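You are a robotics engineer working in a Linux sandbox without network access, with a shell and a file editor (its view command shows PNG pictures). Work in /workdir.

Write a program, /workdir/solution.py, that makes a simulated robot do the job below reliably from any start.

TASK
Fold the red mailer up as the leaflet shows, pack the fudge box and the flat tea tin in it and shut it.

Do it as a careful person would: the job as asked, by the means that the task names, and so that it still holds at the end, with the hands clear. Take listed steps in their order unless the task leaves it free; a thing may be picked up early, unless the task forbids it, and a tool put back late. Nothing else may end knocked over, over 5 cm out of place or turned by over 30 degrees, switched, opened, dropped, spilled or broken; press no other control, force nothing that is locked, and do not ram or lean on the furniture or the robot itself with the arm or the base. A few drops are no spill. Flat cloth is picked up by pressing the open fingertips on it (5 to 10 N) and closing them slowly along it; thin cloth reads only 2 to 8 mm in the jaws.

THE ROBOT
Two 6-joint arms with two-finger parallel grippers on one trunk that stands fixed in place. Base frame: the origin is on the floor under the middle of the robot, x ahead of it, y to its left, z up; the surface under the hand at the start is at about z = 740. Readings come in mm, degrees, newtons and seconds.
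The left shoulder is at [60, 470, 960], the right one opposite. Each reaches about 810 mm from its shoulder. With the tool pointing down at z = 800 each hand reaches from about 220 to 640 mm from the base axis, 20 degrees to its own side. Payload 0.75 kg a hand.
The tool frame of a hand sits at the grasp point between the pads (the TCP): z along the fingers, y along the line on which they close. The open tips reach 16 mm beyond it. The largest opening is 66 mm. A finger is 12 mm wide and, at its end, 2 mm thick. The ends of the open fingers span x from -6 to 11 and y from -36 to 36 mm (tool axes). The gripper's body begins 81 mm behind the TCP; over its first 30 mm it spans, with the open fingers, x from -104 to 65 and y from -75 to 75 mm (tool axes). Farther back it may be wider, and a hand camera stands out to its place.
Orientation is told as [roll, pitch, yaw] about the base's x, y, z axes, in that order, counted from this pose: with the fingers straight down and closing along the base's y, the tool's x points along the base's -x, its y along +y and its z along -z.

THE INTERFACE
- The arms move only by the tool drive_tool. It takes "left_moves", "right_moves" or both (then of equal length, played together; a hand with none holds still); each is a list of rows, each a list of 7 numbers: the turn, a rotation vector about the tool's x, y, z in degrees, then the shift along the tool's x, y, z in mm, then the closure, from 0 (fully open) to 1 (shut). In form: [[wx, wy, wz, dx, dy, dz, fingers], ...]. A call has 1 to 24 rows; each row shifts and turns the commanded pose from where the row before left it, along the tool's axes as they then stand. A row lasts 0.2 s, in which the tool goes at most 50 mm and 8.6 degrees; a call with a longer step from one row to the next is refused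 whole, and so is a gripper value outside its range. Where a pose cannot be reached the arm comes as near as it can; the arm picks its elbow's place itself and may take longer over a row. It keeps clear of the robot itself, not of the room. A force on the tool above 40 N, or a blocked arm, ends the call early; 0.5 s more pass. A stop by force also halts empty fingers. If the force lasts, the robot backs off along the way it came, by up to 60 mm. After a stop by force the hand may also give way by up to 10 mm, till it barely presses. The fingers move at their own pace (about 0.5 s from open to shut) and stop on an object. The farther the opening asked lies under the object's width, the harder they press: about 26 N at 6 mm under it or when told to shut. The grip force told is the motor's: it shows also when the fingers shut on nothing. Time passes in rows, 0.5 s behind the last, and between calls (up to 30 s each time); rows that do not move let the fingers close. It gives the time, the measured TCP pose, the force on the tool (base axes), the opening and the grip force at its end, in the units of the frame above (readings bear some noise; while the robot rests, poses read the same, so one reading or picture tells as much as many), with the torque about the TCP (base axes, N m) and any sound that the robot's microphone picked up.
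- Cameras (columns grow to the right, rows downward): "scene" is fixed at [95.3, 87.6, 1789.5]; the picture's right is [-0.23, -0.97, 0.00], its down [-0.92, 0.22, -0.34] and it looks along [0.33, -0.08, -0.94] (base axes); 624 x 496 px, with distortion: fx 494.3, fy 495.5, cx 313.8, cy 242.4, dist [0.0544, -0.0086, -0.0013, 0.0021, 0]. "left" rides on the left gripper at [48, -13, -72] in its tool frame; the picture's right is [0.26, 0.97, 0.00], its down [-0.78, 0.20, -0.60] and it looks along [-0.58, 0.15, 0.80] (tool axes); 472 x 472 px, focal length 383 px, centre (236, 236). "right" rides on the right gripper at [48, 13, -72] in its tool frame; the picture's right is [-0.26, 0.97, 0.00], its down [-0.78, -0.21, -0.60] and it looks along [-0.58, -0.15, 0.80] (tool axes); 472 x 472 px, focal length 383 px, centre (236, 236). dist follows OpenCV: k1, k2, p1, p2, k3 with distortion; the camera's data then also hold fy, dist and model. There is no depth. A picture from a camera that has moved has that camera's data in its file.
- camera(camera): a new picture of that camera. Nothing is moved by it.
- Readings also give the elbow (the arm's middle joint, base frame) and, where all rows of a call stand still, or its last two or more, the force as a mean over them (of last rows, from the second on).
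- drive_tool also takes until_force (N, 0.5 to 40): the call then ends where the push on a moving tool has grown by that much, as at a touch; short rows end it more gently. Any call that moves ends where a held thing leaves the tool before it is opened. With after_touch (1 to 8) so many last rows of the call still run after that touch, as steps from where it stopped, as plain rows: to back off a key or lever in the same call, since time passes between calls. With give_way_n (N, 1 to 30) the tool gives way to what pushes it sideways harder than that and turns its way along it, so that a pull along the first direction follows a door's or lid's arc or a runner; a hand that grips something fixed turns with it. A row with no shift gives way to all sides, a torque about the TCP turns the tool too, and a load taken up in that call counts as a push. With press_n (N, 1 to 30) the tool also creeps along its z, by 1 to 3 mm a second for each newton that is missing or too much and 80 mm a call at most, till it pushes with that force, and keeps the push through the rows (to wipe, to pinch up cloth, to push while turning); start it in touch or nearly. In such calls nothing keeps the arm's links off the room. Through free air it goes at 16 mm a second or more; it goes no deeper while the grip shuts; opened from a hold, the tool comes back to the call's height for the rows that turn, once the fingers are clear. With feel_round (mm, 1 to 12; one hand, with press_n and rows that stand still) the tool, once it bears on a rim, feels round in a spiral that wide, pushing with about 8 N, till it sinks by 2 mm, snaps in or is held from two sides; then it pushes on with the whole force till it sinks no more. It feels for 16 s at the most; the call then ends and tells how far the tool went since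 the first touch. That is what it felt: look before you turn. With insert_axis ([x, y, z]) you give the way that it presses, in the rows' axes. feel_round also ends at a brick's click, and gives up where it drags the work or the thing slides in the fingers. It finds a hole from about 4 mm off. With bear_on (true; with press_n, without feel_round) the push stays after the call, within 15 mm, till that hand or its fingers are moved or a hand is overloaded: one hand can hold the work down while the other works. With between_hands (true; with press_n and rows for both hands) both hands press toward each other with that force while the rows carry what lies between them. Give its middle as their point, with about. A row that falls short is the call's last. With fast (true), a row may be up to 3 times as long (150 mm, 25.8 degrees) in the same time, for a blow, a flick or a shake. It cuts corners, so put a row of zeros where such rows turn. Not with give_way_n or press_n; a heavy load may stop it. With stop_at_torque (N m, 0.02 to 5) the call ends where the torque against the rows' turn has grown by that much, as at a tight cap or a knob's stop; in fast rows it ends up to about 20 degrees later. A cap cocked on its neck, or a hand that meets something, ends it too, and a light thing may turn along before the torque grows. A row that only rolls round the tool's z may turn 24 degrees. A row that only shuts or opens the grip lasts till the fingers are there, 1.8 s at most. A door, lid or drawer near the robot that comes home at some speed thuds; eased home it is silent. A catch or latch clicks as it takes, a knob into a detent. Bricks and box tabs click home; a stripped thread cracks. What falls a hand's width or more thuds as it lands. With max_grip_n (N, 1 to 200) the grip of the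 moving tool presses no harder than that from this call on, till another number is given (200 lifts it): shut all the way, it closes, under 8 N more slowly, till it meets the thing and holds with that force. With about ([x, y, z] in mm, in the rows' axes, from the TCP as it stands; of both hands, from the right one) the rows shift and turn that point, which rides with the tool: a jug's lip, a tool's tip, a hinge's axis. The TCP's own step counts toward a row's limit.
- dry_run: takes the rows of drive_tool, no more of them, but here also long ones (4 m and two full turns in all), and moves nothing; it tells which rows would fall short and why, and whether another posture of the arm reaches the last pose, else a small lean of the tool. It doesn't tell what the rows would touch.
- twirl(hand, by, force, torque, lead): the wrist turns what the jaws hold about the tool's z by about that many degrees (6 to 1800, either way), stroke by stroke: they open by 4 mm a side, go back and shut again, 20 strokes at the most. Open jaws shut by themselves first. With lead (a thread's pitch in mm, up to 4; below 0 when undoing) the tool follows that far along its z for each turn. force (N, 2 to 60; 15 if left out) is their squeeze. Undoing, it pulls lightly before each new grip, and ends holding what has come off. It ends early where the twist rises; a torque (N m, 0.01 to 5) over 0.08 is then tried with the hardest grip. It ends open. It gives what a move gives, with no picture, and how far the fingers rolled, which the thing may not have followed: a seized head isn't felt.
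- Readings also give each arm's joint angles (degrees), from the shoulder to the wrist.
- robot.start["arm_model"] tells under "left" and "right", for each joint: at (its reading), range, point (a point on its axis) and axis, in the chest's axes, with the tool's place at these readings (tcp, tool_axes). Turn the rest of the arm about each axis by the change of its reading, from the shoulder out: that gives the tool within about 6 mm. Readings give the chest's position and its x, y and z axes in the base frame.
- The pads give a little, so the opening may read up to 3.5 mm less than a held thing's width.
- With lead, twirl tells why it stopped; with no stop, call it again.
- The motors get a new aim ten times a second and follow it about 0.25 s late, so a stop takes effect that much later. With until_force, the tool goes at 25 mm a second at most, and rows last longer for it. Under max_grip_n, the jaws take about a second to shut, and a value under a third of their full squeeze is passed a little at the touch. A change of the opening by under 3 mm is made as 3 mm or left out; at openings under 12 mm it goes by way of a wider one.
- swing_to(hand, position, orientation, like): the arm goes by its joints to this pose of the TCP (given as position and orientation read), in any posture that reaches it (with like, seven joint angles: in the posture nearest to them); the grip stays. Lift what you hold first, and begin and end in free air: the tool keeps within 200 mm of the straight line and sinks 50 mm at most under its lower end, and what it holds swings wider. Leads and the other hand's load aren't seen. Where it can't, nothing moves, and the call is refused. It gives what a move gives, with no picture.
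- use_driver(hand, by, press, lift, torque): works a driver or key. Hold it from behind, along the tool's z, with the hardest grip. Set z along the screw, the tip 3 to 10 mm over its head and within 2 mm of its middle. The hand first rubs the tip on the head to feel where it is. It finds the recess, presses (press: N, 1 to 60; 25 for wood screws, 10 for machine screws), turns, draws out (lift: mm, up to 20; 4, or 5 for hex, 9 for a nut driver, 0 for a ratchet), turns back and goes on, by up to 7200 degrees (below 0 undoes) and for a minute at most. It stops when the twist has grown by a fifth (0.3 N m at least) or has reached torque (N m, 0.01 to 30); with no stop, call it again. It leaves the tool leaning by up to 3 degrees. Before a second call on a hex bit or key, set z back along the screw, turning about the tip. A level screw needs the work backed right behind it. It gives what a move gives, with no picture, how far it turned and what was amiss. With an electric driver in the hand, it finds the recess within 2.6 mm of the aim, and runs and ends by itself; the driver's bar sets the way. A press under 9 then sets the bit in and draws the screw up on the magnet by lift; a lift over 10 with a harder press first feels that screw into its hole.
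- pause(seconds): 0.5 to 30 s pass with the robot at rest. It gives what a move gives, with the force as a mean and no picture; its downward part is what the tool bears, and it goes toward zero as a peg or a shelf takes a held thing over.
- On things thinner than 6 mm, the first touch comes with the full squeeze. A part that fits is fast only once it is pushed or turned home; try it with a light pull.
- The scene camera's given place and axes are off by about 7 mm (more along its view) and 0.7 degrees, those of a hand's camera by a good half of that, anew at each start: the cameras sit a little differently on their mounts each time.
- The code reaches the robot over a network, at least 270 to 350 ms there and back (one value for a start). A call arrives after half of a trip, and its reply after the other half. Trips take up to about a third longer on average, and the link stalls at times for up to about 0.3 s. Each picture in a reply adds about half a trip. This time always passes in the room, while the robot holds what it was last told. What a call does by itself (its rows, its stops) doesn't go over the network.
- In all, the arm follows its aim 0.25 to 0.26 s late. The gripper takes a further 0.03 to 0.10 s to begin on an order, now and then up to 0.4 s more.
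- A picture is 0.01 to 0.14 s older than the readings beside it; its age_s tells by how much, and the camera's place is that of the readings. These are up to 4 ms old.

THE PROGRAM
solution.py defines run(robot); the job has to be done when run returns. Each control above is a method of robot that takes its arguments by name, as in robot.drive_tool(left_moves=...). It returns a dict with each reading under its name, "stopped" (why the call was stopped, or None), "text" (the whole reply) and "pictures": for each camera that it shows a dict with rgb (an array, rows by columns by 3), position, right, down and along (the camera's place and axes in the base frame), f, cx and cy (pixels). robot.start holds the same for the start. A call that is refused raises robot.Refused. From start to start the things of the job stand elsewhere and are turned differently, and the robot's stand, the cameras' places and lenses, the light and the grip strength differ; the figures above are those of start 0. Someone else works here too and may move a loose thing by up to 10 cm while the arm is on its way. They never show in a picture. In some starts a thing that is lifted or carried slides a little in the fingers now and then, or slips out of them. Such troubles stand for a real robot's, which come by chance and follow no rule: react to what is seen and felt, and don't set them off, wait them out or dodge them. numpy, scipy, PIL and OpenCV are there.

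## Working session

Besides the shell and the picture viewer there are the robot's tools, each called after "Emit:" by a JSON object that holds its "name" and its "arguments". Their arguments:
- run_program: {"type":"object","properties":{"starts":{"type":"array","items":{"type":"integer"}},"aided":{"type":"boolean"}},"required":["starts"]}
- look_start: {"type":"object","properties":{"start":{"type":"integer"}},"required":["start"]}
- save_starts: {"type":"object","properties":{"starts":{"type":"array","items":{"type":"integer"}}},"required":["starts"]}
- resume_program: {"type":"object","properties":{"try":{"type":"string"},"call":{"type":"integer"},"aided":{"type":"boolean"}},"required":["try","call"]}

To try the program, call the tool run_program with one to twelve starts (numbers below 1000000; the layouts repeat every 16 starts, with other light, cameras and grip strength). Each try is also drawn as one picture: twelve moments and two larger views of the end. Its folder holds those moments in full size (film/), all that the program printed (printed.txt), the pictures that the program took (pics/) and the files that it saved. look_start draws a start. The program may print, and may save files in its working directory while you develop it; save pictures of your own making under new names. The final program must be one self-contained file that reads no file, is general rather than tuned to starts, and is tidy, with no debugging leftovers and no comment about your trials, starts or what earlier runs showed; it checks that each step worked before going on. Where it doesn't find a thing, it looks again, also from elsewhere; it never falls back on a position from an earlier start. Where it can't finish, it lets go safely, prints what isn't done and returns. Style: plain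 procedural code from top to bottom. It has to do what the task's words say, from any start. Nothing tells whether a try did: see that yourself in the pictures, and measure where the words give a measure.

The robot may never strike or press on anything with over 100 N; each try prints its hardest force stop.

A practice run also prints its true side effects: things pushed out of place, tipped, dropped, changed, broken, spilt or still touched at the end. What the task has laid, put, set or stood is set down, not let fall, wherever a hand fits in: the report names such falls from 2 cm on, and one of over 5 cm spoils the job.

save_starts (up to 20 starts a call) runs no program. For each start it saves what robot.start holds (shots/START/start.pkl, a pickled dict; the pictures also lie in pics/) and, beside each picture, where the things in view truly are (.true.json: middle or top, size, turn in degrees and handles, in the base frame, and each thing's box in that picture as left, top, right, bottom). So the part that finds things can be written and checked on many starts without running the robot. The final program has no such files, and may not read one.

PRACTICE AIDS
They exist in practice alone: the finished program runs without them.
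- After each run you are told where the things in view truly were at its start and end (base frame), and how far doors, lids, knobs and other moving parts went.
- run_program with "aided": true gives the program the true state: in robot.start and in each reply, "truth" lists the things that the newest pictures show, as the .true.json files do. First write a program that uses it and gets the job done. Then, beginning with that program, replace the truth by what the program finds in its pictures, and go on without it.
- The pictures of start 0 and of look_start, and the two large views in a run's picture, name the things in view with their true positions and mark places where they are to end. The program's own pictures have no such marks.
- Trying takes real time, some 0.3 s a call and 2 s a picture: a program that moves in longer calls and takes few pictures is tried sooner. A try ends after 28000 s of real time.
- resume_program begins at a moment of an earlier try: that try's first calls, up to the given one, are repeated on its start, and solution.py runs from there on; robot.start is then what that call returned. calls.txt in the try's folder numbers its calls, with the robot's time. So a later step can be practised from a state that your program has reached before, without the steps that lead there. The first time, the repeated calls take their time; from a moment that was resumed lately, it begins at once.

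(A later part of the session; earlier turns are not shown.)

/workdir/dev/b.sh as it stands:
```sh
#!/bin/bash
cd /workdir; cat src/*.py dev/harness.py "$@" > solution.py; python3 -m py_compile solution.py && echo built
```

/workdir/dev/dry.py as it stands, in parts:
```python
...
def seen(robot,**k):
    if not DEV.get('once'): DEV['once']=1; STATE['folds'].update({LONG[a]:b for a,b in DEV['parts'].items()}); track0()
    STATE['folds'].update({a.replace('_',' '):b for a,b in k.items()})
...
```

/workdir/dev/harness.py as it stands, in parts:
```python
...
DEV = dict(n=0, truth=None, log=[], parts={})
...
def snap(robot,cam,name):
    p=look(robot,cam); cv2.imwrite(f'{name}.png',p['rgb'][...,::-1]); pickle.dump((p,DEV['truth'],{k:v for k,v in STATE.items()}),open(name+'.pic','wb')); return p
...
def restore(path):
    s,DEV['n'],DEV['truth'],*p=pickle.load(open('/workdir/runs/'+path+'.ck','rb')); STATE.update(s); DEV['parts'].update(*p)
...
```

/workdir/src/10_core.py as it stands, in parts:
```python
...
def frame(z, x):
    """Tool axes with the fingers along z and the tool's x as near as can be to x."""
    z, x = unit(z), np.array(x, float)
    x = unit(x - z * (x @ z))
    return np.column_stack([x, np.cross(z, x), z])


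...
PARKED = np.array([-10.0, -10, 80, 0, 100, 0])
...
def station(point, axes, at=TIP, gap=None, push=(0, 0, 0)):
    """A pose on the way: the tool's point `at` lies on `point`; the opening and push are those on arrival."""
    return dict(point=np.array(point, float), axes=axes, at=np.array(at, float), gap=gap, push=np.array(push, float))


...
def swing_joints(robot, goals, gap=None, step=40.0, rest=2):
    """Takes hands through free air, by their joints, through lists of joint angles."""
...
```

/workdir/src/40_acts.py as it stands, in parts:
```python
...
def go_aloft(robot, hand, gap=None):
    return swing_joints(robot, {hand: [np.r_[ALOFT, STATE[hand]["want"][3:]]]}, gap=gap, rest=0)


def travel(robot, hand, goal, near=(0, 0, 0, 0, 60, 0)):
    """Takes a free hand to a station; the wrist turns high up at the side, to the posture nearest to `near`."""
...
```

```bash
cd /workdir; cat src/50_walls.py src/55_ears.py src/60_rolls.py; cat dev/harness.py dev/dry.py dev/e14.py dev/e16.py dev/e22.py
```

```text
# ---------------------------------------------------------------- front and back wall

# For wall angles of 0, 30, 60, 90, 120, 140 and 160: the ear's angle, and the fingers' slant within the ear's plane.
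WALL_ANGLES = [0, 30, 60, 90, 120, 140, 160]
EAR_GRIPS = {"front": ([45, 40, 25, 0, -12, -24, -34], [0, 15, 32, 45, 45, 42, 37], -1, [0, 0, 0, 90, 50, -50]),
             "back": ([45, 40, 25, 0, -20, -30, -35], [0, 15, 28, 30, 30, 28, 24], 1, [0, 0, 0, -110, -50, 150])}


def ear_grip(wall, angle, ear=None, gap=None, down=0.0):
    """The right hand on a wall's right ear, close to the ear's crease."""
    ears, slants, flip, _ = EAR_GRIPS[wall]
    slant, name = np.interp(angle, WALL_ANGLES, slants), f"right {wall} ear"
    folds = {wall: angle, name: np.interp(angle, WALL_ANGLES, ears) if ear is None else ear}
    (pivot, up, _), out = crease(wall, folds), crease(name, folds)[1]
    axes = tool(-out * cos(slant) - up * sin(slant), flip * (out * sin(slant) - up * cos(slant)))
    return spot(pivot + [85, 0, 0] + 42 * up + 9 * out, axes, gap=gap, push=-down * UP)


def raise_wall(robot, wall, top=157.0):
    name = f"right {wall} ear"
    hold_down(robot, "left", [25, -4], (22, -2, 180))
    say("hold", "left")
    prise_up(robot, "right", name, 46.8, 65 * PANELS[wall][1], [0, -1, 0], 95)
    seen(robot, **{name: 45})
    say("free", "right")
    grip = ear_grip(wall, 0, STATE["folds"][name], 24.0)
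    lift_off(robot, ["right"], 50)
    travel(robot, "right", shifted(grip, 50 * UP, 55), EAR_GRIPS[wall][3])
    move(robot, {"right": [shifted(grip, back=55)]}, step=12, rest=0)
    move(robot, {"right": [grip]}, step=6)
    say("around", "right")
    move(robot, {"right": [dict(grip, gap=0.0)]}, step=2, rest=3)
    say("grip", "right")
    move(robot, {"right": [ear_grip(wall, a, down=a / 12) for a in np.linspace(6, 60, 10)]}, step=5)
    STATE["folds"].update({wall: 60, name: 25})
    say("60", "right")
    move(robot, {"left": [shifted(here("left"), by) for by in ([0, 0, 0], [0, 0, 10], [-25, 0, 80], [-170, 0, 130])]}, step=20)
    for a0, a1 in ((60, 90), (90, 125), (125, top)):
        move(robot, {"right": [ear_grip(wall, a, down=5) for a in np.linspace(a0, a1, 6)[1:]]}, step=5)
        STATE["folds"].update({wall: a1, name: np.interp(a1, WALL_ANGLES, EAR_GRIPS[wall][0])})
        say(f"{a1}", "right")
    goal = ear_grip(wall, top, down=5)
    for _ in range(5):
        above = true_point("right")[2] - goal["point"][2]
        if above < 0.7:
            break
        goal["push"] = goal["push"] - min(above, 3) * UP
        move(robot, {"right": [goal]})
        say("press", "right")
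    move(robot, {"right": [ear_grip(wall, a, down=2) for a in np.linspace(top, 88, 9)[1:]]}, step=6)
    STATE["folds"].update({wall: 88, name: 0})
    say("back", "right")
    grip = ear_grip(wall, 88, gap=24.0)
    move(robot, {"right": [grip, shifted(grip, back=70)]}, step=8)
    say("free", "right")
    move(robot, {"right": [shifted(grip, [40, 0, 70], 70)]}, step=15)


# ---------------------------------------------------------------- ears

# Rows of an ear's angle and the tool's lean at it.
EAR_LEANS = {"front": [(-30, 50, -6, 35), (30, 50, -12, 35), (75, 50, -9, 46), (120, 49, -1, 62), (158, 49, 7, 77)],
             "back": [(-30, 48, 30, 146), (30, 46, 19, 128), (75, 46, 4, 110), (120, 47, -8, 93), (158, 48, -18, 77)]}


def lean_at(table, angle):
    columns = np.array(table, float).T
    return [np.interp(angle, columns[0], column) for column in columns[1:]]


def ear_push(hand, wall, angle, force=0.0):
    """The shut fingertips low on the outside of an ear, where they cannot bend its wall back."""
    name = f"{hand} {wall} ear"
    _, out, face = crease(name, {wall: 90, name: angle})
    axes = leaning(hand, *lean_at(EAR_LEANS[wall], angle))
    clear = CARD / 2 + np.abs(along_box(face) @ axes) @ [5, 1.5, 0]
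    point = own(hand, [85, 52.5 * PANELS[wall][1][1], np.interp(angle, [30, 158], [14, 9.5])]) + 36 * out - clear * face
    return spot(point, axes, gap=0.0, push=force * face)


def fold_ear(robot, hand, wall, top=158.0):
    """Pushes an ear round until it nearly lies along its wall, so that it springs back to about square."""
    name = f"{hand} {wall} ear"
    start = ear_push(hand, wall, -30)
    travel(robot, hand, shifted(start, 20 * UP, 70), [0, 0, 0, -90, -50, -40])
    move(robot, {hand: [start]}, step=10, rest=0)
    say("behind", hand)
    for a0, a1 in ((-30, 30), (30, 80), (80, 120), (120, top)):
        STATE["folds"][name] = a1
        move(robot, {hand: [ear_push(hand, wall, a, np.interp(a, [0, 90], [0, 3])) for a in np.linspace(a0, a1, 6)[1:]]}, step=7, rest=1)
        say(f"{wall} {a1}", hand)
    back = [ear_push(hand, wall, a) for a in np.linspace(top, 72, 8)[1:]]
    STATE["folds"][name] = 0.6 * (top - 12)
    move(robot, {hand: back + [shifted(back[-1], back=90)]}, step=12, swing=8, rest=0)
    say("out", hand)


def fold_ears(robot, hand):
    hold_down(robot, OTHER[hand], [30, -6], (16, -30, 90))
    say("hold", OTHER[hand])
    seen(robot)
    for wall in ("front", "back"):
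        fold_ear(robot, hand, wall)
    lift_off(robot, [OTHER[hand]], 90)
    go_aloft(robot, OTHER[hand])


def carried(goal, box):
    """A station as it would be with the mailer at another place and turn."""
    return dict(goal, point=to_room(to_box(goal["point"]), box), axes=rot_z(box[2] - STATE["box"][2]) @ goal["axes"])


def carry(robot, hand, goal):
    """Takes the mailer by its front wall and slides it to a new place and turn."""
    pivot, up, _ = crease("front", STATE["folds"])
    grip = spot(pivot + own(hand, [42, 0, 0]) + 36 * up, leaning(hand, 10, -20, 180), gap=36.0)
    travel(robot, hand, shifted(grip, 70 * UP))
    move(robot, {hand: [grip, dict(grip, gap=0.0)]}, step=7, rest=3)
    say("grip", hand)
    grip = carried(grip, goal)
    move(robot, {hand: [dict(grip, gap=0.0)]}, step=8, swing=3, rest=2)
    STATE["box"] = np.array(goal, float)
    move(robot, {hand: [grip, shifted(grip, 70 * UP)]}, step=8, rest=0)
    say("carried", hand)


# ---------------------------------------------------------------- the double side walls

def on_inner_wall(hand, outer, inner, radius):
    """A point on the outside of an inner wall, and the way that the wall folds there."""
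    name = f"{hand} inner"
    pivot, way, face = crease(name, {**bent(name, inner), f"{hand} outer": outer})
    return pivot + radius * way - face * CARD / 2, face


def lift_side(robot, hand):
    """Prises an inner wall off the table and, by its root, stands the outer wall up."""
    name = f"{hand} inner"
    seen(robot)
    prise_up(robot, hand, name, 55.7, [0, -30, 0], [0, 1, 0], 95)
    seen(robot, **{name: 23, f"{hand} top": 23})
    say("prised", hand)
    lift_off(robot, [hand], 50)
    axes, route = leaning(hand, 50, -5, 45), []
    for outer, inner in zip(np.linspace(8, 83, 10), np.linspace(46, 52, 10)):
        point, face = on_inner_wall(hand, outer, inner, 12)
        route.append(spot(point + [0, -10, 0], axes, leading_corner(axes, face), 0.0, face * outer / 30))
    travel(robot, hand, shifted(route[0], own(hand, [60, 0, 30]), 30), [0, 0, 0, -90, -50, -40])
    move(robot, {hand: [shifted(route[0], own(hand, [50, 0, -4])), shifted(route[0])] + route[1:]}, step=7)
    say("lifted", hand)
    STATE["folds"].update({f"{hand} outer": 42, name: 20, f"{hand} top": 20})
    move(robot, {hand: [shifted(goal) for goal in route[:2:-1]] + [shifted(route[3], back=70)]}, step=10)
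    say("out", hand)


def grip_front(robot, hand, force=10.0):
    """Holds the mailer down by its front wall, with the wall upright."""
    axes = leaning(hand, 24, 0, 180)
    pivot, up, _ = crease("front", STATE["folds"])
    grip = spot(pivot + own(hand, [42, 0, 0]) + 40 * up, axes, gap=36.0)
    travel(robot, hand, shifted(grip, 70 * UP))
    STATE["folds"]["front"] = 90.0
    upright = spot(pivot + own(hand, [42, 0, 40]), axes, gap=0.0)
    move(robot, {hand: [grip, upright]}, step=7, rest=3)
    move(robot, {hand: [dict(upright, push=-force * UP)]})


def grip_back_ear(robot, hand, force=10.0):
    """Holds the mailer down by a folded back ear, with the back wall upright."""
    name, route = f"{hand} back ear", []
    for angle in (STATE["folds"]["back"], 93):
        folds = {"back": angle, name: 88}
        (pivot, up, _), out = crease("back", folds), crease(name, folds)[1]
        route.append(spot(pivot + own(hand, [85, 0, 0]) + 30 * up + 34 * out, leaning(hand, angle - 60, -88, 90), gap=0.0))
    travel(robot, hand, shifted(route[0], back=70, gap=30.0))
    move(robot, {hand: [dict(route[0], gap=30.0), route[0]]}, step=7, rest=3)
    STATE["folds"]["back"] = 93.0
    move(robot, {hand: [route[1], dict(route[1], push=-force * UP)]}, step=4, swing=4)


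def let_go(robot, hand, gap=30.0):
    goal = station(wanted_pose(hand)[0] + wanted_pose(hand)[1] @ TIP, wanted_pose(hand)[1])
    move(robot, {hand: [goal, dict(goal, gap=gap)]}, step=3, rest=2)
    move(robot, {hand: [shifted(goal, 30 * UP, 50)]}, step=10, rest=0)


# The way of the inner fingertip over a side wall. Columns: its distance from the mailer's middle and its height, the
# tool's lean outward and to the front, the push inward and downward, and the opening. Bearing close to the crease, the
# fingertip draws the narrow wall top along, which would else leave the whole fold to the inner wall's crease.
ROLL_WAY = [(160, 52, 15, 8, 0, 0, 17.5), (136, 53, 15, 8, 1, 0, 17.5), (113.5, 66, 20, 5, 1, 0, 17.5),
            (97, 70.5, 24, 2, 1, 0, 17.5), (84, 71, 27, 1, 3, 1, 17.5), (77.5, 66.5, 27, 1, 4, 5, 17.5),
            (74.5, 60, 27, 1, 3, 6, 17.5), (74.5, 54, 27, 1, 1, 6, 17.5), (74.5, 47, 20, 4, 0, 6, 17.5),
            (69, 33, 8, 10, 0, 2, 23.0), (65, 16, 0, 16, 0, 0, 25.0), (84.5, 16, 0, 16, 0, 0, 0.0)]


def astride(hand, x, z, outward, frontward, inward, down, gap):
    lean = rot_x(frontward) @ rot_y(END[hand] * outward)
    axes = tool(lean @ -UP, lean @ [0, 1, 0])
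    return spot(own(hand, [x, max(-6 - 0.35 * z, -24), z]), axes, finger_tip(axes, own(hand, [-1, 0, 0]), gap), gap,
                own(hand, [-inward, 0, -down]))


def pinch_side(robot, hand):
    """Wipes an inner wall down with the open jaws, pinches it against the outer one and lets go again."""
    route = [astride(hand, *row) for row in ROLL_WAY]
    travel(robot, hand, shifted(route[0], back=40))
    move(robot, {hand: route[:2]}, step=8, rest=0)
    say("at", hand, route[0]["at"])
    for k, goal in enumerate(route[2:]):
        move(robot, {hand: [goal]}, step=4)
        say(f"roll {k + 2} gap {opening(hand)}", hand, goal["at"])
    move(robot, {hand: [route[-1]]}, rest=3) if 0 else follow(robot, {hand: [(STATE[hand]["want"], 0.0, np.zeros(3))]}, rest=3)
    say(f"shut {opening(hand)}", hand)
    limit_grip(robot, hand, 7)
    say(f"light {opening(hand)} {STATE['reply'][hand + '_grasp_force']}", hand)
    for z, down in ((14, 5), (11, 10), (9, 13)):
        move(robot, {hand: [astride(hand, 84.5, z, 0, 16, 0, down, 0.0)]}, step=1.5, rest=2)
        say(f"slide {opening(hand)} {STATE['reply'][hand + '_grasp_force']}", hand)
    limit_grip(robot, hand)
    move(robot, {hand: [astride(hand, 72, z, 0, 16, 0, 0, 26.0) for z in (15, 78)]}, step=8, rest=0)


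def press_top(robot, hand):
    """Presses with the edge of the shut fingertips across a side wall's top, so that its tab goes home."""
    top = spot(own(hand, [81, -6, 62]), leaning(hand, 18, -95, 55), gap=0.0)
    move(robot, {hand: [shifted(top, 20 * UP), shifted(top, 10 * UP)]}, step=8, swing=8, rest=0)
    say("above", hand)
    move(robot, {hand: [top, dict(top, push=-8 * UP)]}, step=4, rest=2)
    say("pressed", hand)
    move(robot, {hand: [shifted(top), shifted(top, 30 * UP)]}, step=8)


def roll_in(robot, hand):
    STATE["clicks"] = 0
    for _ in range(3):
        seen(robot)
        pinch_side(robot, hand)
        press_top(robot, hand)
        if STATE["clicks"]:
            return
    raise Failed(f"the {hand} tab does not go into its slot")


import pickle, os, traceback
np.set_printoptions(linewidth=220, suppress=True, precision=1)
DEV = dict(n=0, truth=None, log=[], parts={})
SHORT = {'front wall':'F','back wall':'B','lid':'LID','tuck flap':'TUCK'}
for _s in ('left','right'):
    for _a,_b in (('front ear','fe'),('back ear','be'),('outer wall','out'),('wall top','top'),('inner wall','in'),('lid wing','wing')): SHORT[_s+' '+_a]=_s[0].upper()+_b
class Spy:
    def __init__(s, r): s.r=r; s.start=r.start; s.Refused=r.Refused; DEV['truth']=r.start.get('truth')
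    def __getattr__(s, name):
        def call(**k):
            r=getattr(s.r,name)(**k); DEV['n']+=1
            if r.get('truth') is not None: DEV['truth']=r['truth']
            if r.get('stopped'): print('   !!',DEV['n'],r['stopped'][:150])
            odd={a:b for a,b in r.items() if not a.startswith(('left','right','chest')) and a not in('stopped','text','clock','truth','pictures','taken')}
            odd.pop('stops so far',0); odd={a:b for a,b in odd.items() if not a.startswith('stopped')}
            if odd: print('   ##',DEV['n'],odd)
            return r
        return call
def angles():
    t=DEV['truth'] or []; o={SHORT[a['name'][11:]]:a['now'] for a in t if 'now' in a}
    for side,S in (('left','L'),('right','R')):
        w=[a for a in t if a['name'][11:]==side+' inner wall']
        if w and S+'top' not in o and S+'out' in o and w[0].get('handles'):
            w=w[0]; d=np.array(w['handles'][0])-w['pivot']; out=np.cross(UP,w['axis']); tot=np.degrees(np.arctan2(d[2],d@out))%360
            o[S+'top']=wrap(tot-o[S+'out']-o[S+'in'])
    DEV['parts'].update(o)
    m=[(a['centre'],a['yaw'],a['tilt']) for a in t if a['name']=='red mailer']
    return ' '.join(f'{k}={v:.0f}' for k,v in sorted(o.items()) if abs(v)>=2)+(' box %.0f %.0f %.0f yaw %.0f tilt %.0f'%(*m[0][0],m[0][1],m[0][2]) if m else '')
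def say(tag='',hands=(),at=TIP):
    s=''
    for h in ([hands] if isinstance(hands,str) else hands):
        p,ax=wanted_pose(h); s+=f' {h[0]}:{to_box(true_point(h,at))} e{(true_point(h,at)-p-ax@at)@rot_z(STATE["box"][2])} F{np.round(force_on(h)@rot_z(STATE["box"][2]))}'
    print(f'[{DEV["n"]}] {tag}{s} | {angles()}'); pickle.dump((STATE,DEV['n'],DEV['truth'],DEV['parts']),open(f'{DEV["n"]}.ck','wb'))
def snap(robot,cam,name):
    p=look(robot,cam); cv2.imwrite(f'{name}.png',p['rgb'][...,::-1]); pickle.dump((p,DEV['truth'],{k:v for k,v in STATE.items()}),open(name+'.pic','wb')); return p
def checkpoint(name):
    print('CHECKPOINT',name,'call',DEV['n'],'clock',STATE['reply'].get('clock')); pickle.dump((STATE,DEV['n'],DEV['truth'],DEV['parts']),open(name+'.ck','wb'))
def restore(path):
    s,DEV['n'],DEV['truth'],*p=pickle.load(open('/workdir/runs/'+path+'.ck','rb')); STATE.update(s); DEV['parts'].update(*p)
def run(robot):
    try: main(Spy(robot))
    except Exception: print(traceback.format_exc()[-900:])
def bx(v): return rot_z(STATE['box'][2])@np.array(v,float)
def stn(p,ax,**k):
    if 'push' in k: k['push']=bx(k['push'])
    return station(to_room(p),ax,**k)
def goto(robot,h,p,ax,gap=0.0,at=TIP):
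    swing_joints(robot,{h:[inverse(h,to_room(p)-ax@at,ax,STATE[h]['want'])]},gap=gap)
def hyst(robot,h):
    q0=STATE[h]['want'].copy(); out=[]
    for w in [1,.6,.2,-.2,-.5,-.8,-1.1,-1.4,-1.8,-1.2,-.6,0,.5,.8,1.1,1.4,1.8,-1,1,-1]:
        STATE[h]['way']=np.full(6,float(w)); send(robot,{h:[(*aim_for(h),1.0)]*2}); print(w,np.round((true_joints(h)-q0)/FRICTION,1))
    STATE[h]['way']=-np.ones(6)
PIV={'front wall':(0,-51.5),'back wall':(0,51.5),'left outer wall':(-88,0),'right outer wall':(88,0)}
def tbox():
    t=DEV['truth']; m=[a for a in t if a['name']=='red mailer']
    if not m: return None
    A=[(0,0)];B=[m[0]['centre'][:2]]
    for a in t:
        if a['name'][11:] in PIV: A.append(PIV[a['name'][11:]]); B.append(a['pivot'][:2])
    A=np.array(A,float);B=np.array(B,float)
    return fit(lambda b:(A@rot_z(b[2])[:2,:2].T+b[:2]-B).ravel(),[*m[0]['centre'][:2],m[0]['yaw']],[5,5,.5],[1],3)
def track():
    b=tbox()
    if b is None: return
    if 'gauge' not in STATE: STATE['gauge']=STATE['box']-b
    STATE['box']=b+STATE['gauge']
LONG={'F':'front','B':'back','LID':'lid','TUCK':'tuck'}
for _s in ('left','right'):
    for _a,_b in (('front ear','fe'),('back ear','be'),('outer','out'),('top','top'),('inner','in'),('wing','wing')): LONG[_s[0].upper()+_b]=_s+' '+_a
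def seen(robot,**k):
    """truth stands in for vision; k = expected (for dry runs)"""
    angles(); track(); STATE['folds'].update({LONG[a]:b for a,b in DEV['parts'].items()})

def tpos(h,at=TIP):
    b=tbox()
    return to_box(true_point(h,at),b+STATE['gauge']) if b is not None else None
def stepwise(robot,routes,tag='',**k):
    for i in range(max(map(len,routes.values()))):
        move(robot,{h:[r[i]] for h,r in routes.items()},rest=0,**k)
        s=''
        for h in SIDE:
            at=routes[h][i]['at'] if h in routes else TIP; p,ax=wanted_pose(h)
            s+=f' {h[0]}:{tpos(h,at)} e{(true_point(h,at)-p-ax@at)@rot_z(STATE["box"][2])} F{np.round(force_on(h)@rot_z(STATE["box"][2]))}'
        print(f'{tag}{i}{s} | {angles()}')
"""python3 dev/dry.py exp.py : runs main() against an ideal robot and reports clearances"""
import sys
exec(open('/workdir/dev/geo.py').read()); exec(open('/workdir/dev/harness.py').read())
exec(open(sys.argv[1]).read())
_pc={}
def clouds():
    k=(tuple(sorted(STATE.get('folds',{}).items())),tuple(STATE['box']))
    if k not in _pc: _pc[k]=panel_cloud(STATE.get('folds',{}))
    return _pc[k]
WORST={}
def note(k,d):
    WORST[k]=min(WORST.get(k,1e9),d)
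def row_check(qs,moving):
    cl={h:hand_cloud(h,q,g) for h,(q,g) in qs.items()}
    for h in moving:
        q,gap=qs[h]; p,ax=forward(h,q); A=np.vstack(list(cl[h].values()))
        for k,v in cl[h].items(): note(f'{h[0]}.{k[0] if k[0]=="f" else k}~table',v[:,2].min()-TABLE+(11 if k[0]=='f' else 0))
        note(f'{h[0]}~plat',np.maximum(A[:,0]-PLAT[0],A[:,2]-PLAT[1]).min()); note(f'{h[0]}~leaflet',(600+0.2*(A[:,2]-TABLE)-A[:,0]).min())
        note(f'{h[0]}~lim',min((q-LIMITS[:,0]).min(),(LIMITS[:,1]-q).min())+3); note(f'{h[0]}~sing',abs(q[4])-3); note(f'{h[0]}~reach',q[2]-25)
        for n,C in clouds().items():
            if C[:,2].max()<TABLE+4: continue
            L=(C-p)@ax
            for k,V in hand_parts(h,gap).items():
                E=surf(V)[1]; note(f'{h[0]}.{k[0] if k[0]=="f" else k}~{n}',(L@E[:,:3].T+E[:,3]).max(1).min()-1.5+(10 if k[0]=='f' else 0))
    if np.linalg.norm(forward('left',qs['left'][0])[0]-forward('right',qs['right'][0])[0])<400:
        note('hands',cKDTree(np.vstack(list(cl['left'].values()))).query(np.vstack(list(cl['right'].values())))[0].min()-10)
def sync():
    r=STATE['reply']=dict(STATE['reply'],stopped=None)
    for h in SIDE:
        q=STATE[h]['want']-STATE[h]['offset']; p,ax=forward(h,q)
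        r[h+'_position']=p; r[h+'_orientation']=Rotation.from_matrix(ax@TOOL_DOWN).as_euler('xyz',degrees=True); r[h+'_joint angles']=np.insert(q,2,0); r[h+'_grip_width']=max(STATE[h]['gap'],2.)
def follow(robot,paths,rest=1,*a,**o):
    n=max(len(p) for p in paths.values()); DEV['n']+=n
    for i in range(n):
        for h,p in paths.items(): q,g,f=p[min(i,len(p)-1)]; STATE[h].update(want=q,gap=g,push=f)
        if i%2==0 or i==n-1: row_check({h:(STATE[h]['want'],STATE[h]['gap']) for h in SIDE},paths)
    sync(); return True
def swing_to(robot,hand,q):
    follow(robot,{hand:[(x,STATE[hand]['gap'],np.zeros(3)) for x in joint_line(hand,STATE[hand]['want'],q)]}); WORST.pop(hand[0]+'~sing',0)
def say(tag='',hands=(),at=None):
    print(f'{tag:12s}',' '.join(f'{k}:{d-(10 if ".f~" in k else 0):.0f}' for k,d in WORST.items() if d<8),*[STATE[h]['want'].round() for h in ([hands] if isinstance(hands,str) else hands)] if '-q' in sys.argv else []); WORST.clear()
def nop(*a,**k): return True
track0=track; track=snap=checkpoint=look=settle=limit_grip=nop
def seen(robot,**k):
    if not DEV.get('once'): DEV['once']=1; STATE['folds'].update({LONG[a]:b for a,b in DEV['parts'].items()}); track0()
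    STATE['folds'].update({a.replace('_',' '):b for a,b in k.items()})
class Fake:
    def __getattr__(s,n): return lambda **k: STATE['reply']
main(Fake()); say('end')
def main(robot):
    restore('009_start13/cal'); STATE['folds']={}; seen(robot)
    raise_wall(robot,'front'); look(robot,'scene'); seen(robot); say('done front')
    raise_wall(robot,'back'); look(robot,'scene'); seen(robot); say('done back')
def main(robot):
    restore('023_start13/102'); seen(robot,front=85,back=85)
    if 'dry' in os.sys.argv[0]: STATE['box']=np.array([378,0,-90.])
    for h in ('right','left'):
        fold_ears(robot,h); look(robot,'scene'); seen(robot); say('ears done')
def main(robot):
    restore('027_start13/184'); seen(robot)
    pinch_side(robot,'right'); press_top(robot,'right'); say('rolled','right')
    lift_off(robot,['right'],30); go_aloft(robot,'right')
    let_go(robot,'left'); go_aloft(robot,'left'); look(robot,'scene'); seen(robot)
    grip_front(robot,'right'); say('front','right')
    lift_side(robot,'left'); seen(robot)
    pinch_side(robot,'left'); press_top(robot,'left'); say('rolled','left')
    lift_off(robot,['left'],60); go_aloft(robot,'left'); let_go(robot,'right'); go_aloft(robot,'right')
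    look(robot,'scene'); seen(robot); say('done')
```

```bash
cd /workdir; cat dev/geo.py dev/opt.py dev/mont.py; cat dev/e17.py dev/e15.py
```

```text
"""offline geometry checks"""
import glob
exec(''.join(open(f).read() for f in sorted(glob.glob('/workdir/src/*.py'))))
np.set_printoptions(linewidth=220, suppress=True, precision=1)
from scipy.spatial import ConvexHull, cKDTree
def boxpts(x,y,z): return np.array([[a,b,c] for a in x for b in y for c in z],float)
def hand_parts(hand,gap):
    P={}
    for s in (1,-1):
        g=gap/2
        P['f+' if s>0 else 'f-']=np.array([[x,s*(g+y),z] for x,y,z in [(-2,0,16),(8,0,16),(-2,1.5,16),(8,1.5,16),(-24,4,-50),(30,4,-50),(-24,26,-50),(28,26,-50),(-24,4,-81),(20,4,-81),(-24,28,-81),(20,28,-81)]])
    P['rail']=boxpts((-25,15),(-75,75),(-81,-111)); P['motor']=boxpts((-30,30),(-37,37),(-111,-200))
    P['d405']=boxpts((-104,-65),(-25,25),(-85,-140)); P['mount']=boxpts((-70,-25),(-15,15),(-120,-145))
    c=-13*SIDE[hand]; P['cam']=boxpts((38,65),(c-14,c+14),(-72,-105))
    return P
_cache={}
def surf(V,n=250):
    k=V.round(1).tobytes()
    if k not in _cache:
        H=ConvexHull(V); r=np.random.default_rng(0); T=V[H.simplices]
        a=np.linalg.norm(np.cross(T[:,1]-T[:,0],T[:,2]-T[:,0]),axis=1); i=r.choice(len(T),n,p=a/a.sum()); w=r.dirichlet([.5,.5,.5],n)
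        _cache[k]=(np.vstack([V,(T[i]*w[:,:,None]).sum(1)]),H.equations)
    return _cache[k]
def hand_cloud(hand,q,gap):
    p,ax,pts,_=chain(hand,q); o={k:p+surf(V)[0]@ax.T for k,V in hand_parts(hand,gap).items()}
    t=np.linspace(0,1,12)[:,None]; line=pts[2]*(1-t)+pts[3]*t
    o['arm']=np.vstack([line+d*30 for d in np.vstack([np.eye(3),-np.eye(3)])]); return o
def panel_cloud(folds):
    o={}
    for n,(ax,org) in panel_poses(folds).items():
        V=PANELS[n][3]; lo,hi=V.min(0),V.max(0); g=np.array([[x,y,1.5] for x in np.arange(lo[0],hi[0],4) for y in np.arange(lo[1],hi[1],4)])
        g=g[[cv2.pointPolygonTest(V[:,:2].astype(np.float32),(float(a),float(b)),False)>=0 for a,b,_ in g]]
        e=np.vstack([a+(b-a)*np.linspace(0,1,15)[:,None] for a,b in zip(V,np.roll(V,1,0))])
        o[n]=to_room(np.vstack([g,e])@ax.T+org)
    return o
def check(tag,poses,folds=None,near=3):
    """poses: hand -> (point in box frame, axes (room), at, gap)"""
    out=tag; cl={}
    for h,(pt,ax,at,gap) in poses.items():
        p=to_room(pt)-ax@np.array(at,float); q=inverse(h,p,ax,STATE.get(h,{}).get('want',np.array([40,20,90,0,60,0])))
        if q is None: out+=f' {h} UNREACH'; continue
        STATE.setdefault(h,{})['want']=q; cl[h]=hand_cloud(h,q,gap)
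        low=min((v[:,2].min()-TABLE,k) for k,v in cl[h].items() if k[0]!='f')
        A=np.vstack(list(cl[h].values())); plat=np.maximum(A[:,0]-PLAT[0],A[:,2]-PLAT[1]).min()
        out+=f' | {h[0]} q{q.round(0)}{"" if within_limits(q) else " LIMIT"} low {low[0]:.0f}({low[1]}) plat {plat:.0f} xmax {A[:,0].max():.0f}'
        if folds is not None:
            for n,C in panel_cloud(folds).items():
                L=(C-p)@ax
                for k,V in hand_parts(h,gap).items():
                    E=surf(V)[1]; d=(L@E[:,:3].T+E[:,3]).max(1).min()-1.5
                    if d<(near if k[0]!='f' else -1.5): out+=f' [{k}~{n} {d:.0f}]'
    if len(cl)==2:
        d=min((cKDTree(a).query(b)[0].min(),ka,kb) for ka,a in cl['left'].items() for kb,b in cl['right'].items()); out+=f' || hands {d[0]:.0f} {d[1]}/{d[2]}'
    print(out)
PLAT=(190,833)
def bx(v): return rot_z(STATE['box'][2])@np.array(v,float)
def tilted(tilt,toward,roll):
    """tool whose top leans by tilt toward box heading `toward`; x (small camera side) toward box heading roll"""
    f=-np.array([sin(tilt)*cos(toward),sin(tilt)*sin(toward),cos(tilt)]); k=np.cross([0,0,-1],f)
    R=turn(unit(k)*tilt) if tilt else np.eye(3)
    return f,R@[cos(roll),sin(roll),0]
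def margins(hand,q,gap,clouds,tree=None,skip=()):
    p,ax=forward(hand,q); cl=hand_cloud(hand,q,gap); A=np.vstack(list(cl.values()))
    m={'table':min(v[:,2].min() for k,v in cl.items() if k[0]!='f')-TABLE-3,'plat':np.maximum(A[:,0]-PLAT[0],A[:,2]-PLAT[1]).min(),
       'leaf':(600+0.2*(A[:,2]-TABLE)-A[:,0]).min(),'lim':2*min((q-LIMITS[:,0]).min(),(LIMITS[:,1]-q).min()),'sing':2*(abs(q[4])-8),'reach':1.5*(q[2]-35)}
    if tree is not None: m['hands']=tree.query(A)[0].min()-5
    for n,C in clouds.items():
        L=(C-p)@ax
        for k,V in hand_parts(hand,gap).items():
            if k[0]=='f' and n in skip: continue
            E=surf(V)[1]; d=(L@E[:,:3].T+E[:,3]).max(1).min()-1.5
            m[k+'~'+n]=d*2+8 if k[0]=='f' else d
    return m
def standing(folds_list):
    o={}
    for f in folds_list:
        for n,C in panel_cloud(f).items():
            if C[:,2].max()>TABLE+5: o[n]=np.vstack([o[n],C[::2]]) if n in o else C[::2]
    return o
def qof(hand,pt,ax,at,near=(0,0,0,0,60,0)): return inverse(hand,to_room(pt)-ax@np.array(at,float),ax,near)
def best(hand,pts,others,folds_list,tilts=range(10,51,10),towards=range(0,360,20),rolls=range(0,360,30),gap=0,skip=(),show=4,cap=25):
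    tree=cKDTree(np.vstack([v for h,pt,ax,at,g in others for v in hand_cloud(h,qof(h,pt,ax,at),g).values()])) if others else None
    cl=standing(folds_list); R=[]
    for t in tilts:
        for w in towards:
            for r in rolls:
                f,x=tilted(t,w,r); ax=tool(f,x); worst=(1e9,'')
                for pt in pts:
                    q=qof(hand,pt,ax,TIP)
                    if q is None: worst=(-99,'');break
                    m=margins(hand,q,gap,cl,tree,skip); worst=min(worst,min((v,k) for k,v in m.items()))
                    if worst[0]<-10: break
                if worst[0]>-10: R.append((min(worst[0],cap)-t*0.1,worst,t,w,r,q))
    R.sort(key=lambda a:-a[0])
    for a in R[:show]: print(f'  {a[1][0]:.0f} {a[1][1]} tilt {a[2]} toward {a[3]} roll {a[4]} q{a[5].round()}')
def dp(hand,ways,others,tilts,towards,rolls,cap=20,near=(0,0,0,0,60,0),w=0.03):
    """ways: list of dict(p, folds, skip, ok(f), gap, at)"""
    tree=cKDTree(np.vstack([v for h,pt,ax,at,g in others for v in hand_cloud(h,qof(h,pt,ax,at),g).values()])) if others else None
    L=[]
    for W in ways:
        cl=standing([W['folds']]); C=[]
        for t in tilts:
            for a in towards:
                if 'ok' in W and not W['ok'](np.array([sin(t)*cos(a),sin(t)*sin(a),cos(t)])): continue
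                for r in rolls:
                    q=qof(hand,W['p'],leaning('right',t,a,r),W.get('at',TIP),near)
                    if q is None or not within_limits(q,6) or abs(q[4])<16 or q[4]*near[4]<0: continue
                    v,k=min((v,k) for k,v in margins(hand,q,W.get('gap',0),cl,tree,W.get('skip',())).items())
                    if v>-10: C.append((v,k,t,a,r,q))
        L.append(C)
    pen=lambda C: np.array([max(cap-c[0],0)**2/10 for c in C]); cost=pen(L[0]); back=[]
    for A,B in zip(L,L[1:]):
        qa=np.array([c[5] for c in A]); qb=np.array([c[5] for c in B]); D=cost[:,None]+w*((qa[:,None,3:]-qb[None,:,3:])**2).sum(2)/30
        back.append(D.argmin(0)); cost=D.min(0)+pen(B)
    i=[cost.argmin()]
    for b in back[::-1]: i.append(b[i[-1]])
    for W,C,j in zip(ways,L,i[::-1]): c=C[j]; print(f'  {W.get("tag")}: {c[0]:.0f} {c[1]} lean {c[2:5]} q{c[5].round()}')
exec(open('/workdir/dev/geo.py').read())
from scipy.optimize import minimize
BOXES=[(370,10,-85),(385,-10,-95),(365,0,-95)]
def prep(ways,holder):
    W=[]
    for b in BOXES:
        STATE['box']=np.array(b,float)
        tree=cKDTree(np.vstack([v for h,pt,lean,g in holder for v in hand_cloud(h,qof(h,pt,leaning('right',*lean),TIP),g).values()])) if holder else None
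        W.append((b,tree,[standing([dict(w['folds'],**e) for e in w.get('extra',[{}])]) for w in ways]))
    return W
def ev(hand,w,lean,W,i,near):
    worst=(1e9,''); pen=0; qs=[]
    for b,tree,cl in W:
        STATE['box']=np.array(b,float); ax=leaning('right',*lean); q=qof(hand,w['p'],ax,w['at'](ax) if 'at' in w else TIP,near)
        if q is None: return 1e3,(-99,'reach'),np.array(near,float)
        m=margins(hand,q,w.get('gap',0),cl[i],tree,w.get('skip',())); worst=min(worst,min((v,k) for k,v in m.items())); qs.append(q)
        pen+=sum(max(w.get('cap',20)-v,0)**2/20 for k,v in m.items() if not k.startswith(('f+','f-')))+sum(max(10-v,0)**2/20 for k,v in m.items() if k.startswith(('f+','f-')))
    return pen/len(W)+(w['cost'](leaning('right',*lean)) if 'cost' in w else 0),worst,qs[0]
def vec(l): return np.array([l[0]*cos(l[1]),l[0]*sin(l[1]),l[2]],float)
def unvec(v): return (np.hypot(v[0],v[1]),heading(v),v[2])
def tune(hand,ways,leans,holder,near=(0,0,0,0,60,0),smooth=0.004,rounds=3):
    W=prep(ways,holder); V=[vec(l) for l in leans]; Q=[None]*len(V)
    for i in range(len(V)): Q[i]=ev(hand,ways[i],unvec(V[i]),W,i,Q[i-1] if i else near)[2]
    for r in range(rounds):
        for i in range(len(V)):
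            def f(v):
                c,_,q=ev(hand,ways[i],unvec(v),W,i,Q[i])
                return c+sum(smooth*(((v-V[j])*[1,1,.35])**2).sum()+smooth*.15*((q-Q[j])[3:]**2).sum() for j in (i-1,i+1) if 0<=j<len(V))
            V[i]=minimize(f,V[i],method='Nelder-Mead',options=dict(initial_simplex=V[i]+np.vstack([[0,0,0],np.diag([6,6,18])])/(1+r/2),maxfev=40)).x
            Q[i]=ev(hand,ways[i],unvec(V[i]),W,i,Q[i])[2]
    for i,w in enumerate(ways):
        c,worst,q=ev(hand,w,unvec(V[i]),W,i,Q[i]); print(' ',w['tag'],np.round(unvec(V[i])),f'cost {c:.1f} worst {worst[0]:.0f} {worst[1]}',q.round())
def grid(hand,ways,holder,tilts,towards,rolls,near,smooth=0.004,refine=True):
    W=prep(ways,holder); W1=W[:1]; L=[]
    for i,w in enumerate(ways):
        C=[]
        for t in tilts:
            for a in towards:
                for r in rolls:
                    c,worst,q=ev(hand,w,(t,a,r),W1,i,near)
                    if q[4]*near[4]>0 and c<300: C.append((c,(t,a,r),q))
        L.append(C)
    cost=np.array([c[0] for c in L[0]]); back=[]
    for A,B in zip(L,L[1:]):
        qa=np.array([c[2] for c in A]); qb=np.array([c[2] for c in B]); D=cost[:,None]+smooth*.5*((qa[:,None,3:]-qb[None,:,3:])**2).sum(2)
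        back.append(D.argmin(0)); cost=D.min(0)+np.array([c[0] for c in B])
    i=[cost.argmin()]
    for b in back[::-1]: i.append(b[i[-1]])
    leans=[list(C[j][1]) for C,j in zip(L,i[::-1])]
    for k in range(1,len(leans)): leans[k][2]=leans[k-1][2]+wrap(leans[k][2]-leans[k-1][2])
    tune(hand,ways,leans,holder,L[0][i[-1]][2],smooth,rounds=2)
import sys,cv2,numpy as np,os
def mont(files,out='/tmp/a.png',cols=3,size=None,label=True):
    ims=[]
    for f in files:
        im=cv2.imread(f) if isinstance(f,str) else f.copy()
        if size: im=cv2.resize(im,(size,int(size*im.shape[0]/im.shape[1])),interpolation=cv2.INTER_AREA)
        if label and isinstance(f,str): cv2.putText(im,os.path.basename(f)[:-4],(3,14),0,0.5,(0,255,255),1)
        ims.append(im)
    h=max(i.shape[0] for i in ims); w=max(i.shape[1] for i in ims); rows=-(-len(ims)//cols)
    W=np.zeros((rows*h,cols*w,3),np.uint8)
    for k,i in enumerate(ims): W[k//cols*h:k//cols*h+i.shape[0],k%cols*w:k%cols*w+i.shape[1]]=i
    cv2.imwrite(out,W)
if __name__=='__main__':
    mont(sys.argv[3:],cols=int(sys.argv[1]),size=int(sys.argv[2]) or None)
def main(robot):
    restore('024_start13/151'); seen(robot)
    go_aloft(robot,'left')
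    lift_side(robot,'right'); look(robot,'scene'); seen(robot); say('done')
    grip_back_ear(robot,'left'); say('ear','left'); let_go(robot,'left'); say('free','left')
    grip_front(robot,'left'); say('front','left')
    roll_in(robot,'right'); look(robot,'scene'); seen(robot); say('done')
def g(E,gap=None):
    n='right front ear'; f={'front':85,n:E}; piv,out,face=crease(n,f); hp,up,_=crease('front',f)
    return spot(hp+[85,0,0]+up*32+out*32,leaning(14,25,E),gap=gap)
def sweep(robot,a,b):
    move(robot,{'right':[g(E) for E in np.linspace(a,b,int(abs(a-b)/8)+2)[1:]]},step=5,swing=7); say(f'to {b}','right')
def free(robot,E,gap=50.):
    move(robot,{'right':[g(E,gap)]},step=5,rest=4); look(robot,'right'); say('open','right')
    return DEV['parts'].get('Rfe',E)
def main(robot):
    restore('021_start13/94'); seen(robot,front=85,back=85)
    hold_down(robot,'left',[-55,-15],leaning(24,205,0),14); say('hold','left')
    travel(robot,'right',shifted(g(5,24.),80*UP)); move(robot,{'right':[g(5,24.),g(5,0.)]},step=8,rest=3); say('grip','right')
    sweep(robot,5,-60); sweep(robot,-60,-45); E=free(robot,-40)
    move(robot,{'right':[g(E,0.)]},step=5,rest=3)
    sweep(robot,E,90); sweep(robot,90,60); E=free(robot,45)
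    move(robot,{'right':[g(E,0.)]},step=5,rest=3)
    sweep(robot,E,10); sweep(robot,10,15); E=free(robot,30)
    move(robot,{'right':[g(E,0.)]},step=5,rest=3)
    sweep(robot,E,90); sweep(robot,90,60); E=free(robot,45)
```

View /workdir/start0/pics/000_scene.png

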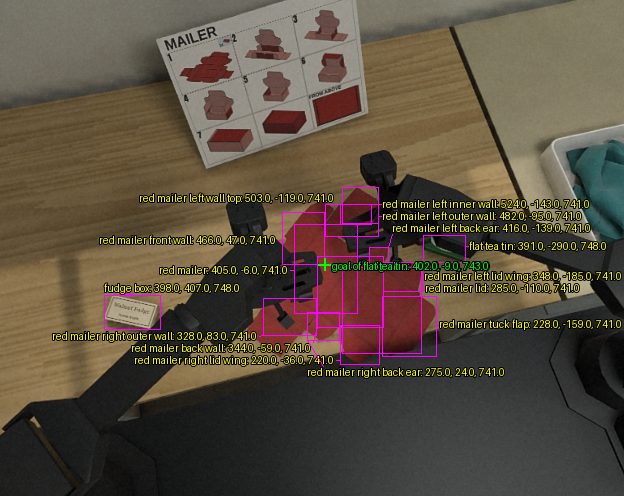

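```bash
cd /workdir; cat > dev/e23.py <<'E'
def main(robot):
    restore('040_start13/262'); seen(robot)
    for t in DEV['truth']: print({k:v for k,v in t.items() if k!='box'})
    ax=frame([1,0.25,-0.55],[0,0,1])
    ax=frame([0.8,0.1,-0.6],[0,0,1])
    p=np.array([500,-120,960.])
    travel(robot,'right',station(p,frame([0.35,0.3,-0.9],[-1,0,0]),gap=66.))
    snap(robot,'right','leaf'); go_aloft(robot,'right')
    swing_joints(robot,{'left':[PARKED],'right':[PARKED]}); snap(robot,'scene','tray')
E
dev/b.sh dev/e23.py
```

```text
built
```

Emit:
{"name": "resume_program", "arguments": {"try": "040_start13", "call": 262, "aided": true}}

```text
start 13: the program ran to its end; ended at 736 s after 6 calls; force stops 0; side effects: none; picture: runs/041_start13/film.png
truly, at the start (base frame, mm): red mailer middle [330.0, -1.0, 741.0], turned -79.0 degrees; fudge box middle [269.0, 352.0, 748.0], turned 148.0 degrees; red mailer inside top [334.0, 0.0, 743.0], turned -79.0 degrees; flat tea tin middle [351.0, -321.0, 748.0], turned 112.0 degrees; red mailer left back ear middle [387.0, 120.0, 741.0], turned to 0.0 degrees (shut 90.0, open 0.0); red mailer left lid wing middle [468.0, 126.0, 741.0], turned to 0.0 degrees (shut 90.0, open 0.0); red mailer left inner wall middle [295.0, 177.0, 741.0], turned to -0.0 degrees (shut 90.0, open 0.0); red mailer right outer wall middle [353.0, -116.0, 741.0], turned to -0.0 degrees (shut 90.0, open 0.0); red mailer left wall top middle [301.0, 146.0, 741.0], turned to -0.0 degrees (shut 90.0, open 0.0); red mailer right wall top middle [360.0, -148.0, 741.0], turned to -0.0 degrees (shut 90.0, open 0.0); red mailer right front ear middle [274.0, -122.0, 741.0], turned to -0.0 degrees (shut 90.0, open 0.0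); red mailer right inner wall middle [366.0, -179.0, 741.0], turned to -0.0 degrees (shut 90.0, open 0.0); red mailer left outer wall middle [308.0, 114.0, 741.0], turned to -0.0 degrees (shut 90.0, open 0.0); red mailer right back ear middle [429.0, -91.0, 741.0], turned to 0.0 degrees (shut 90.0, open 0.0); red mailer front wall middle [252.0, -17.0, 741.0], turned to 0.0 degrees (shut 90.0, open 0.0); red mailer back wall middle [410.0, 15.0, 741.0], turned to -0.0 degrees (shut 90.0, open 0.0)
truly, at the end (base frame, mm): red mailer middle [380.0, -7.0, 742.0], turned -90.0 degrees; fudge box middle [269.0, 352.0, 748.0], turned 148.0 degrees; red mailer inside top [384.0, -7.0, 743.0], turned -90.0 degrees; flat tea tin middle [351.0, -321.0, 748.0], turned 112.0 degrees; teal shorts middle [352.0, -737.0, 773.0], its own corners (two of the hem, then the upper outer ends) [[411.0, -826.0, 748.0], [431.0, -729.0, 746.0], [401.0, -695.0, 765.0], [384.0, -667.0, 746.0]], the middle of its top edge [401.0, -659.0, 767.0], 18% lying open
truly, parts that move: red mailer left back ear turns from 90 (shut) to 0 (open) degrees: 0 at the start, 0 to 90.1 on the way, 89.4 at the end; red mailer left lid wing turns from 90 (shut) to 0 (open) degrees: 0 at the start, 0 to 0.1 on the way, 0.1 at the end; red mailer left inner wall turns from 90 (shut) to 0 (open) degrees: -0 at the start, -0.1 to 109.7 on the way, 84.3 at the end; red mailer right outer wall turns from 90 (shut) to 0 (open) degrees: -0 at the start, -0 to 90.6 on the way, 89.5 at the end; red mailer left wall top turns from 90 (shut) to 0 (open) degrees: -0 at the start, -0 to 100.3 on the way, 94.9 at the end; red mailer right wall top turns from 90 (shut) to 0 (open) degrees: -0 at the start, -0 to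 94.6 on the way, 94.2 at the end; red mailer right front ear turns from 90 (shut) to 0 (open) degrees: -0 at the start, -0 to 93 on the way, 89.4 at the end; red mailer right inner wall turns from 90 (shut) to 0 (open) degrees: -0 at the start, -0 to 109 on the way, 85.1 at the end
 748.0], 'size': [90.0, 54.0, 17.0], 'yaw': 112.0, 'tilt': 0, 'foot_top_z': [740.0, 757.0]}
{'name': 'red mailer right lid wing', 'centre': [431.0, -105.0, 850.0], 'handles': [[431.0, -125.0, 860.0]], 'moves': 'turns', 'axis': [-0.01, 0.0, -1.0], 'pivot': [432.0, -84.0, 848.0], 'now': 0.9, 'shut_open': [90.0, 0.0]}
{'name': 'red mailer tuck flap', 'centre': [433.0, -7.0, 925.0], 'handles': [[433.0, -7.0, 942.0]], 'moves': 'turns', 'axis': [0.0, -1.0, 0.0], 'pivot': [432.0, -7.0, 899.0], 'now': 0.0, 'shut_open': [90.0, 0.0]}
{'name': 'red mailer right wall top', 'centre': [379.0, -92.0, 799.0], 'moves': 'turns', 'axis': [-1.0, 0.0, 0.0], 'pivot': [379.0, -96.0, 799.0], 'now': 94.2, 'shut_open': [90.0, 0.0]}
{'name': 'red mailer lid', 'centre': [432.0, -7.0, 849.0], 'moves': 'turns', 'axis': [0.0, -1.0, 0.0], 'pivot': [432.0, -7.0, 800.0], 'now': 0.3, 'shut_open': [90.0, 0.0]}
{'name': 'red mailer left lid wing', 'centre': [432.0, 91.0, 850.0], 'handles': [[433.0, 111.0, 860.0]], 'moves': 'turns', 'axis': [0.01, 0.0, 1.0], 'pivot': [432.0, 70.0, 848.0], 'now': 0.1, 'shut_open': [90.0, 0.0]}
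{'name': 'red mailer right outer wall', 'centre': [379.0, -96.0, 771.0], 'moves': 'turns', 'axis': [-1.0, 0.0, 0.0], 'pivot': [379.0, -95.0, 741.0], 'now': 89.5, 'shut_open': [90.0, 0.0]}
{'name': 'red mailer right inner wall', 'centre': [379.0, -89.0, 771.0], 'handles': [[379.0, -88.0, 750.0]], 'moves': 'turns', 'axis': [-1.0, 0.0, 0.0], 'pivot': [379.0, -89.0, 799.0], 'now': 85.1, 'shut_open': [90.0, 0.0]}
{'name': 'red mailer left wall top', 'centre': [380.0, 78.0, 799.0], 'moves': 'turns', 'axis': [1.0, 0.0, 0.0], 'pivot': [380.0, 82.0, 800.0], 'now': 94.9, 'shut_open': [90.0, 0.0]}
{'name': 'red mailer back wall', 'centre': [432.0, -7.0, 771.0], 'moves': 'turns', 'axis': [0.0, -1.0, 0.0], 'pivot': [431.0, -7.0, 742.0], 'now': 89.4, 'shut_open': [90.0, 0.0]}
{'name': 'red mailer left outer wall', 'centre': [380.0, 81.0, 771.0], 'moves': 'turns', 'axis': [1.0, 0.0, 0.0], 'pivot': [380.0, 81.0, 742.0], 'now': 89.5, 'shut_open': [90.0, 0.0]}
{'name': 'red mailer left back ear', 'centre': [409.0, 78.0, 769.0], 'handles': [[392.0, 78.0, 766.0]], 'moves': 'turns', 'axis': [0.01, 0.0, 1.0], 'pivot': [432.0, 78.0, 771.0], 'now': 89.4, 'shut_open': [90.0, 0.0]}
{'name': 'red mailer left inner wall', 'centre': [380.0, 74.0, 771.0], 'handles': [[380.0, 74.0, 750.0]], 'moves': 'turns', 'axis': [1.0, 0.0, 0.0], 'pivot': [380.0, 75.0, 799.0], 'now': 84.3, 'shut_open': [90.0, 0.0]}
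```

```bash
cd /workdir; python3 -c "
import cv2
a=cv2.imread('runs/041_start13/leaf.png'); b=cv2.imread('runs/041_start13/tray.png')
import numpy as np
b=cv2.resize(b[0:400,130:530],None,fx=2.2,fy=2.2,interpolation=cv2.INTER_CUBIC); a=cv2.resize(a,(880,880))
cv2.imwrite('/tmp/a.png',np.hstack([a,b]))"; head -c 2500 runs/041_start13/printed.txt
```

```text
{'name': 'red mailer', 'centre': [380.0, -7.0, 742.0], 'size': [176.0, 103.0, 3.0], 'yaw': -90.0, 'tilt': 0, 'foot_top_z': [740.0, 743.0]}
{'name': 'fudge box', 'centre': [269.0, 352.0, 748.0], 'size': [100.0, 52.0, 17.0], 'yaw': 148.0, 'tilt': 0, 'foot_top_z': [740.0, 757.0]}
{'name': 'red mailer inside', 'top': [384.0, -7.0, 743.0], 'size': [132.0, 76.0], 'yaw': -90.0}
{'name': 'flat tea tin', 'centre': [351.0, -321.0, 748.0], 'size': [90.0, 54.0, 17.0], 'yaw': 112.0, 'tilt': 0, 'foot_top_z': [740.0, 757.0]}
{'name': 'red mailer right lid wing', 'centre': [431.0, -105.0, 850.0], 'handles': [[431.0, -125.0, 860.0]], 'moves': 'turns', 'axis': [-0.01, 0.0, -1.0], 'pivot': [432.0, -84.0, 848.0], 'now': 0.9, 'shut_open': [90.0, 0.0]}
{'name': 'red mailer tuck flap', 'centre': [433.0, -7.0, 925.0], 'handles': [[433.0, -7.0, 942.0]], 'moves': 'turns', 'axis': [0.0, -1.0, 0.0], 'pivot': [432.0, -7.0, 899.0], 'now': 0.0, 'shut_open': [90.0, 0.0]}
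{'name': 'red mailer right wall top', 'centre': [379.0, -92.0, 799.0], 'moves': 'turns', 'axis': [-1.0, 0.0, 0.0], 'pivot': [379.0, -96.0, 799.0], 'now': 94.2, 'shut_open': [90.0, 0.0]}
{'name': 'red mailer lid', 'centre': [432.0, -7.0, 849.0], 'moves': 'turns', 'axis': [0.0, -1.0, 0.0], 'pivot': [432.0, -7.0, 800.0], 'now': 0.3, 'shut_open': [90.0, 0.0]}
{'name': 'red mailer left lid wing', 'centre': [432.0, 91.0, 850.0], 'handles': [[433.0, 111.0, 860.0]], 'moves': 'turns', 'axis': [0.01, 0.0, 1.0], 'pivot': [432.0, 70.0, 848.0], 'now': 0.1, 'shut_open': [90.0, 0.0]}
{'name': 'red mailer right outer wall', 'centre': [379.0, -96.0, 771.0], 'moves': 'turns', 'axis': [-1.0, 0.0, 0.0], 'pivot': [379.0, -95.0, 741.0], 'now': 89.5, 'shut_open': [90.0, 0.0]}
{'name': 'red mailer right inner wall', 'centre': [379.0, -89.0, 771.0], 'handles': [[379.0, -88.0, 750.0]], 'moves': 'turns', 'axis': [-1.0, 0.0, 0.0], 'pivot': [379.0, -89.0, 799.0], 'now': 85.1, 'shut_open': [90.0, 0.0]}
{'name': 'red mailer left wall top', 'centre': [380.0, 78.0, 799.0], 'moves': 'turns', 'axis': [1.0, 0.0, 0.0], 'pivot': [380.0, 82.0, 800.0], 'now': 94.9, 'shut_open': [90.0, 0.0]}
{'name': 'red mailer back wall', 'centre': [432.0, -7.0, 771.0], 'moves': 'turns', 'axis': [0.0, -1.0, 0.0], 'pivot': [431.0, -7.0, 742.0], 'now': 89.4, 'shut_open': [90.0, 0.0]}
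{'name': 'red mailer left outer wall', 'centre': [380.0, 81.0, 771.0], 'moves': 'turns', 'axis': [1.0, 0.0, 0.0], 'pivot': [380.0, 81.0, 742.0], 'now': 89.5, 'shut_open': [90.0, 0.0]}
{'name': 'red
```

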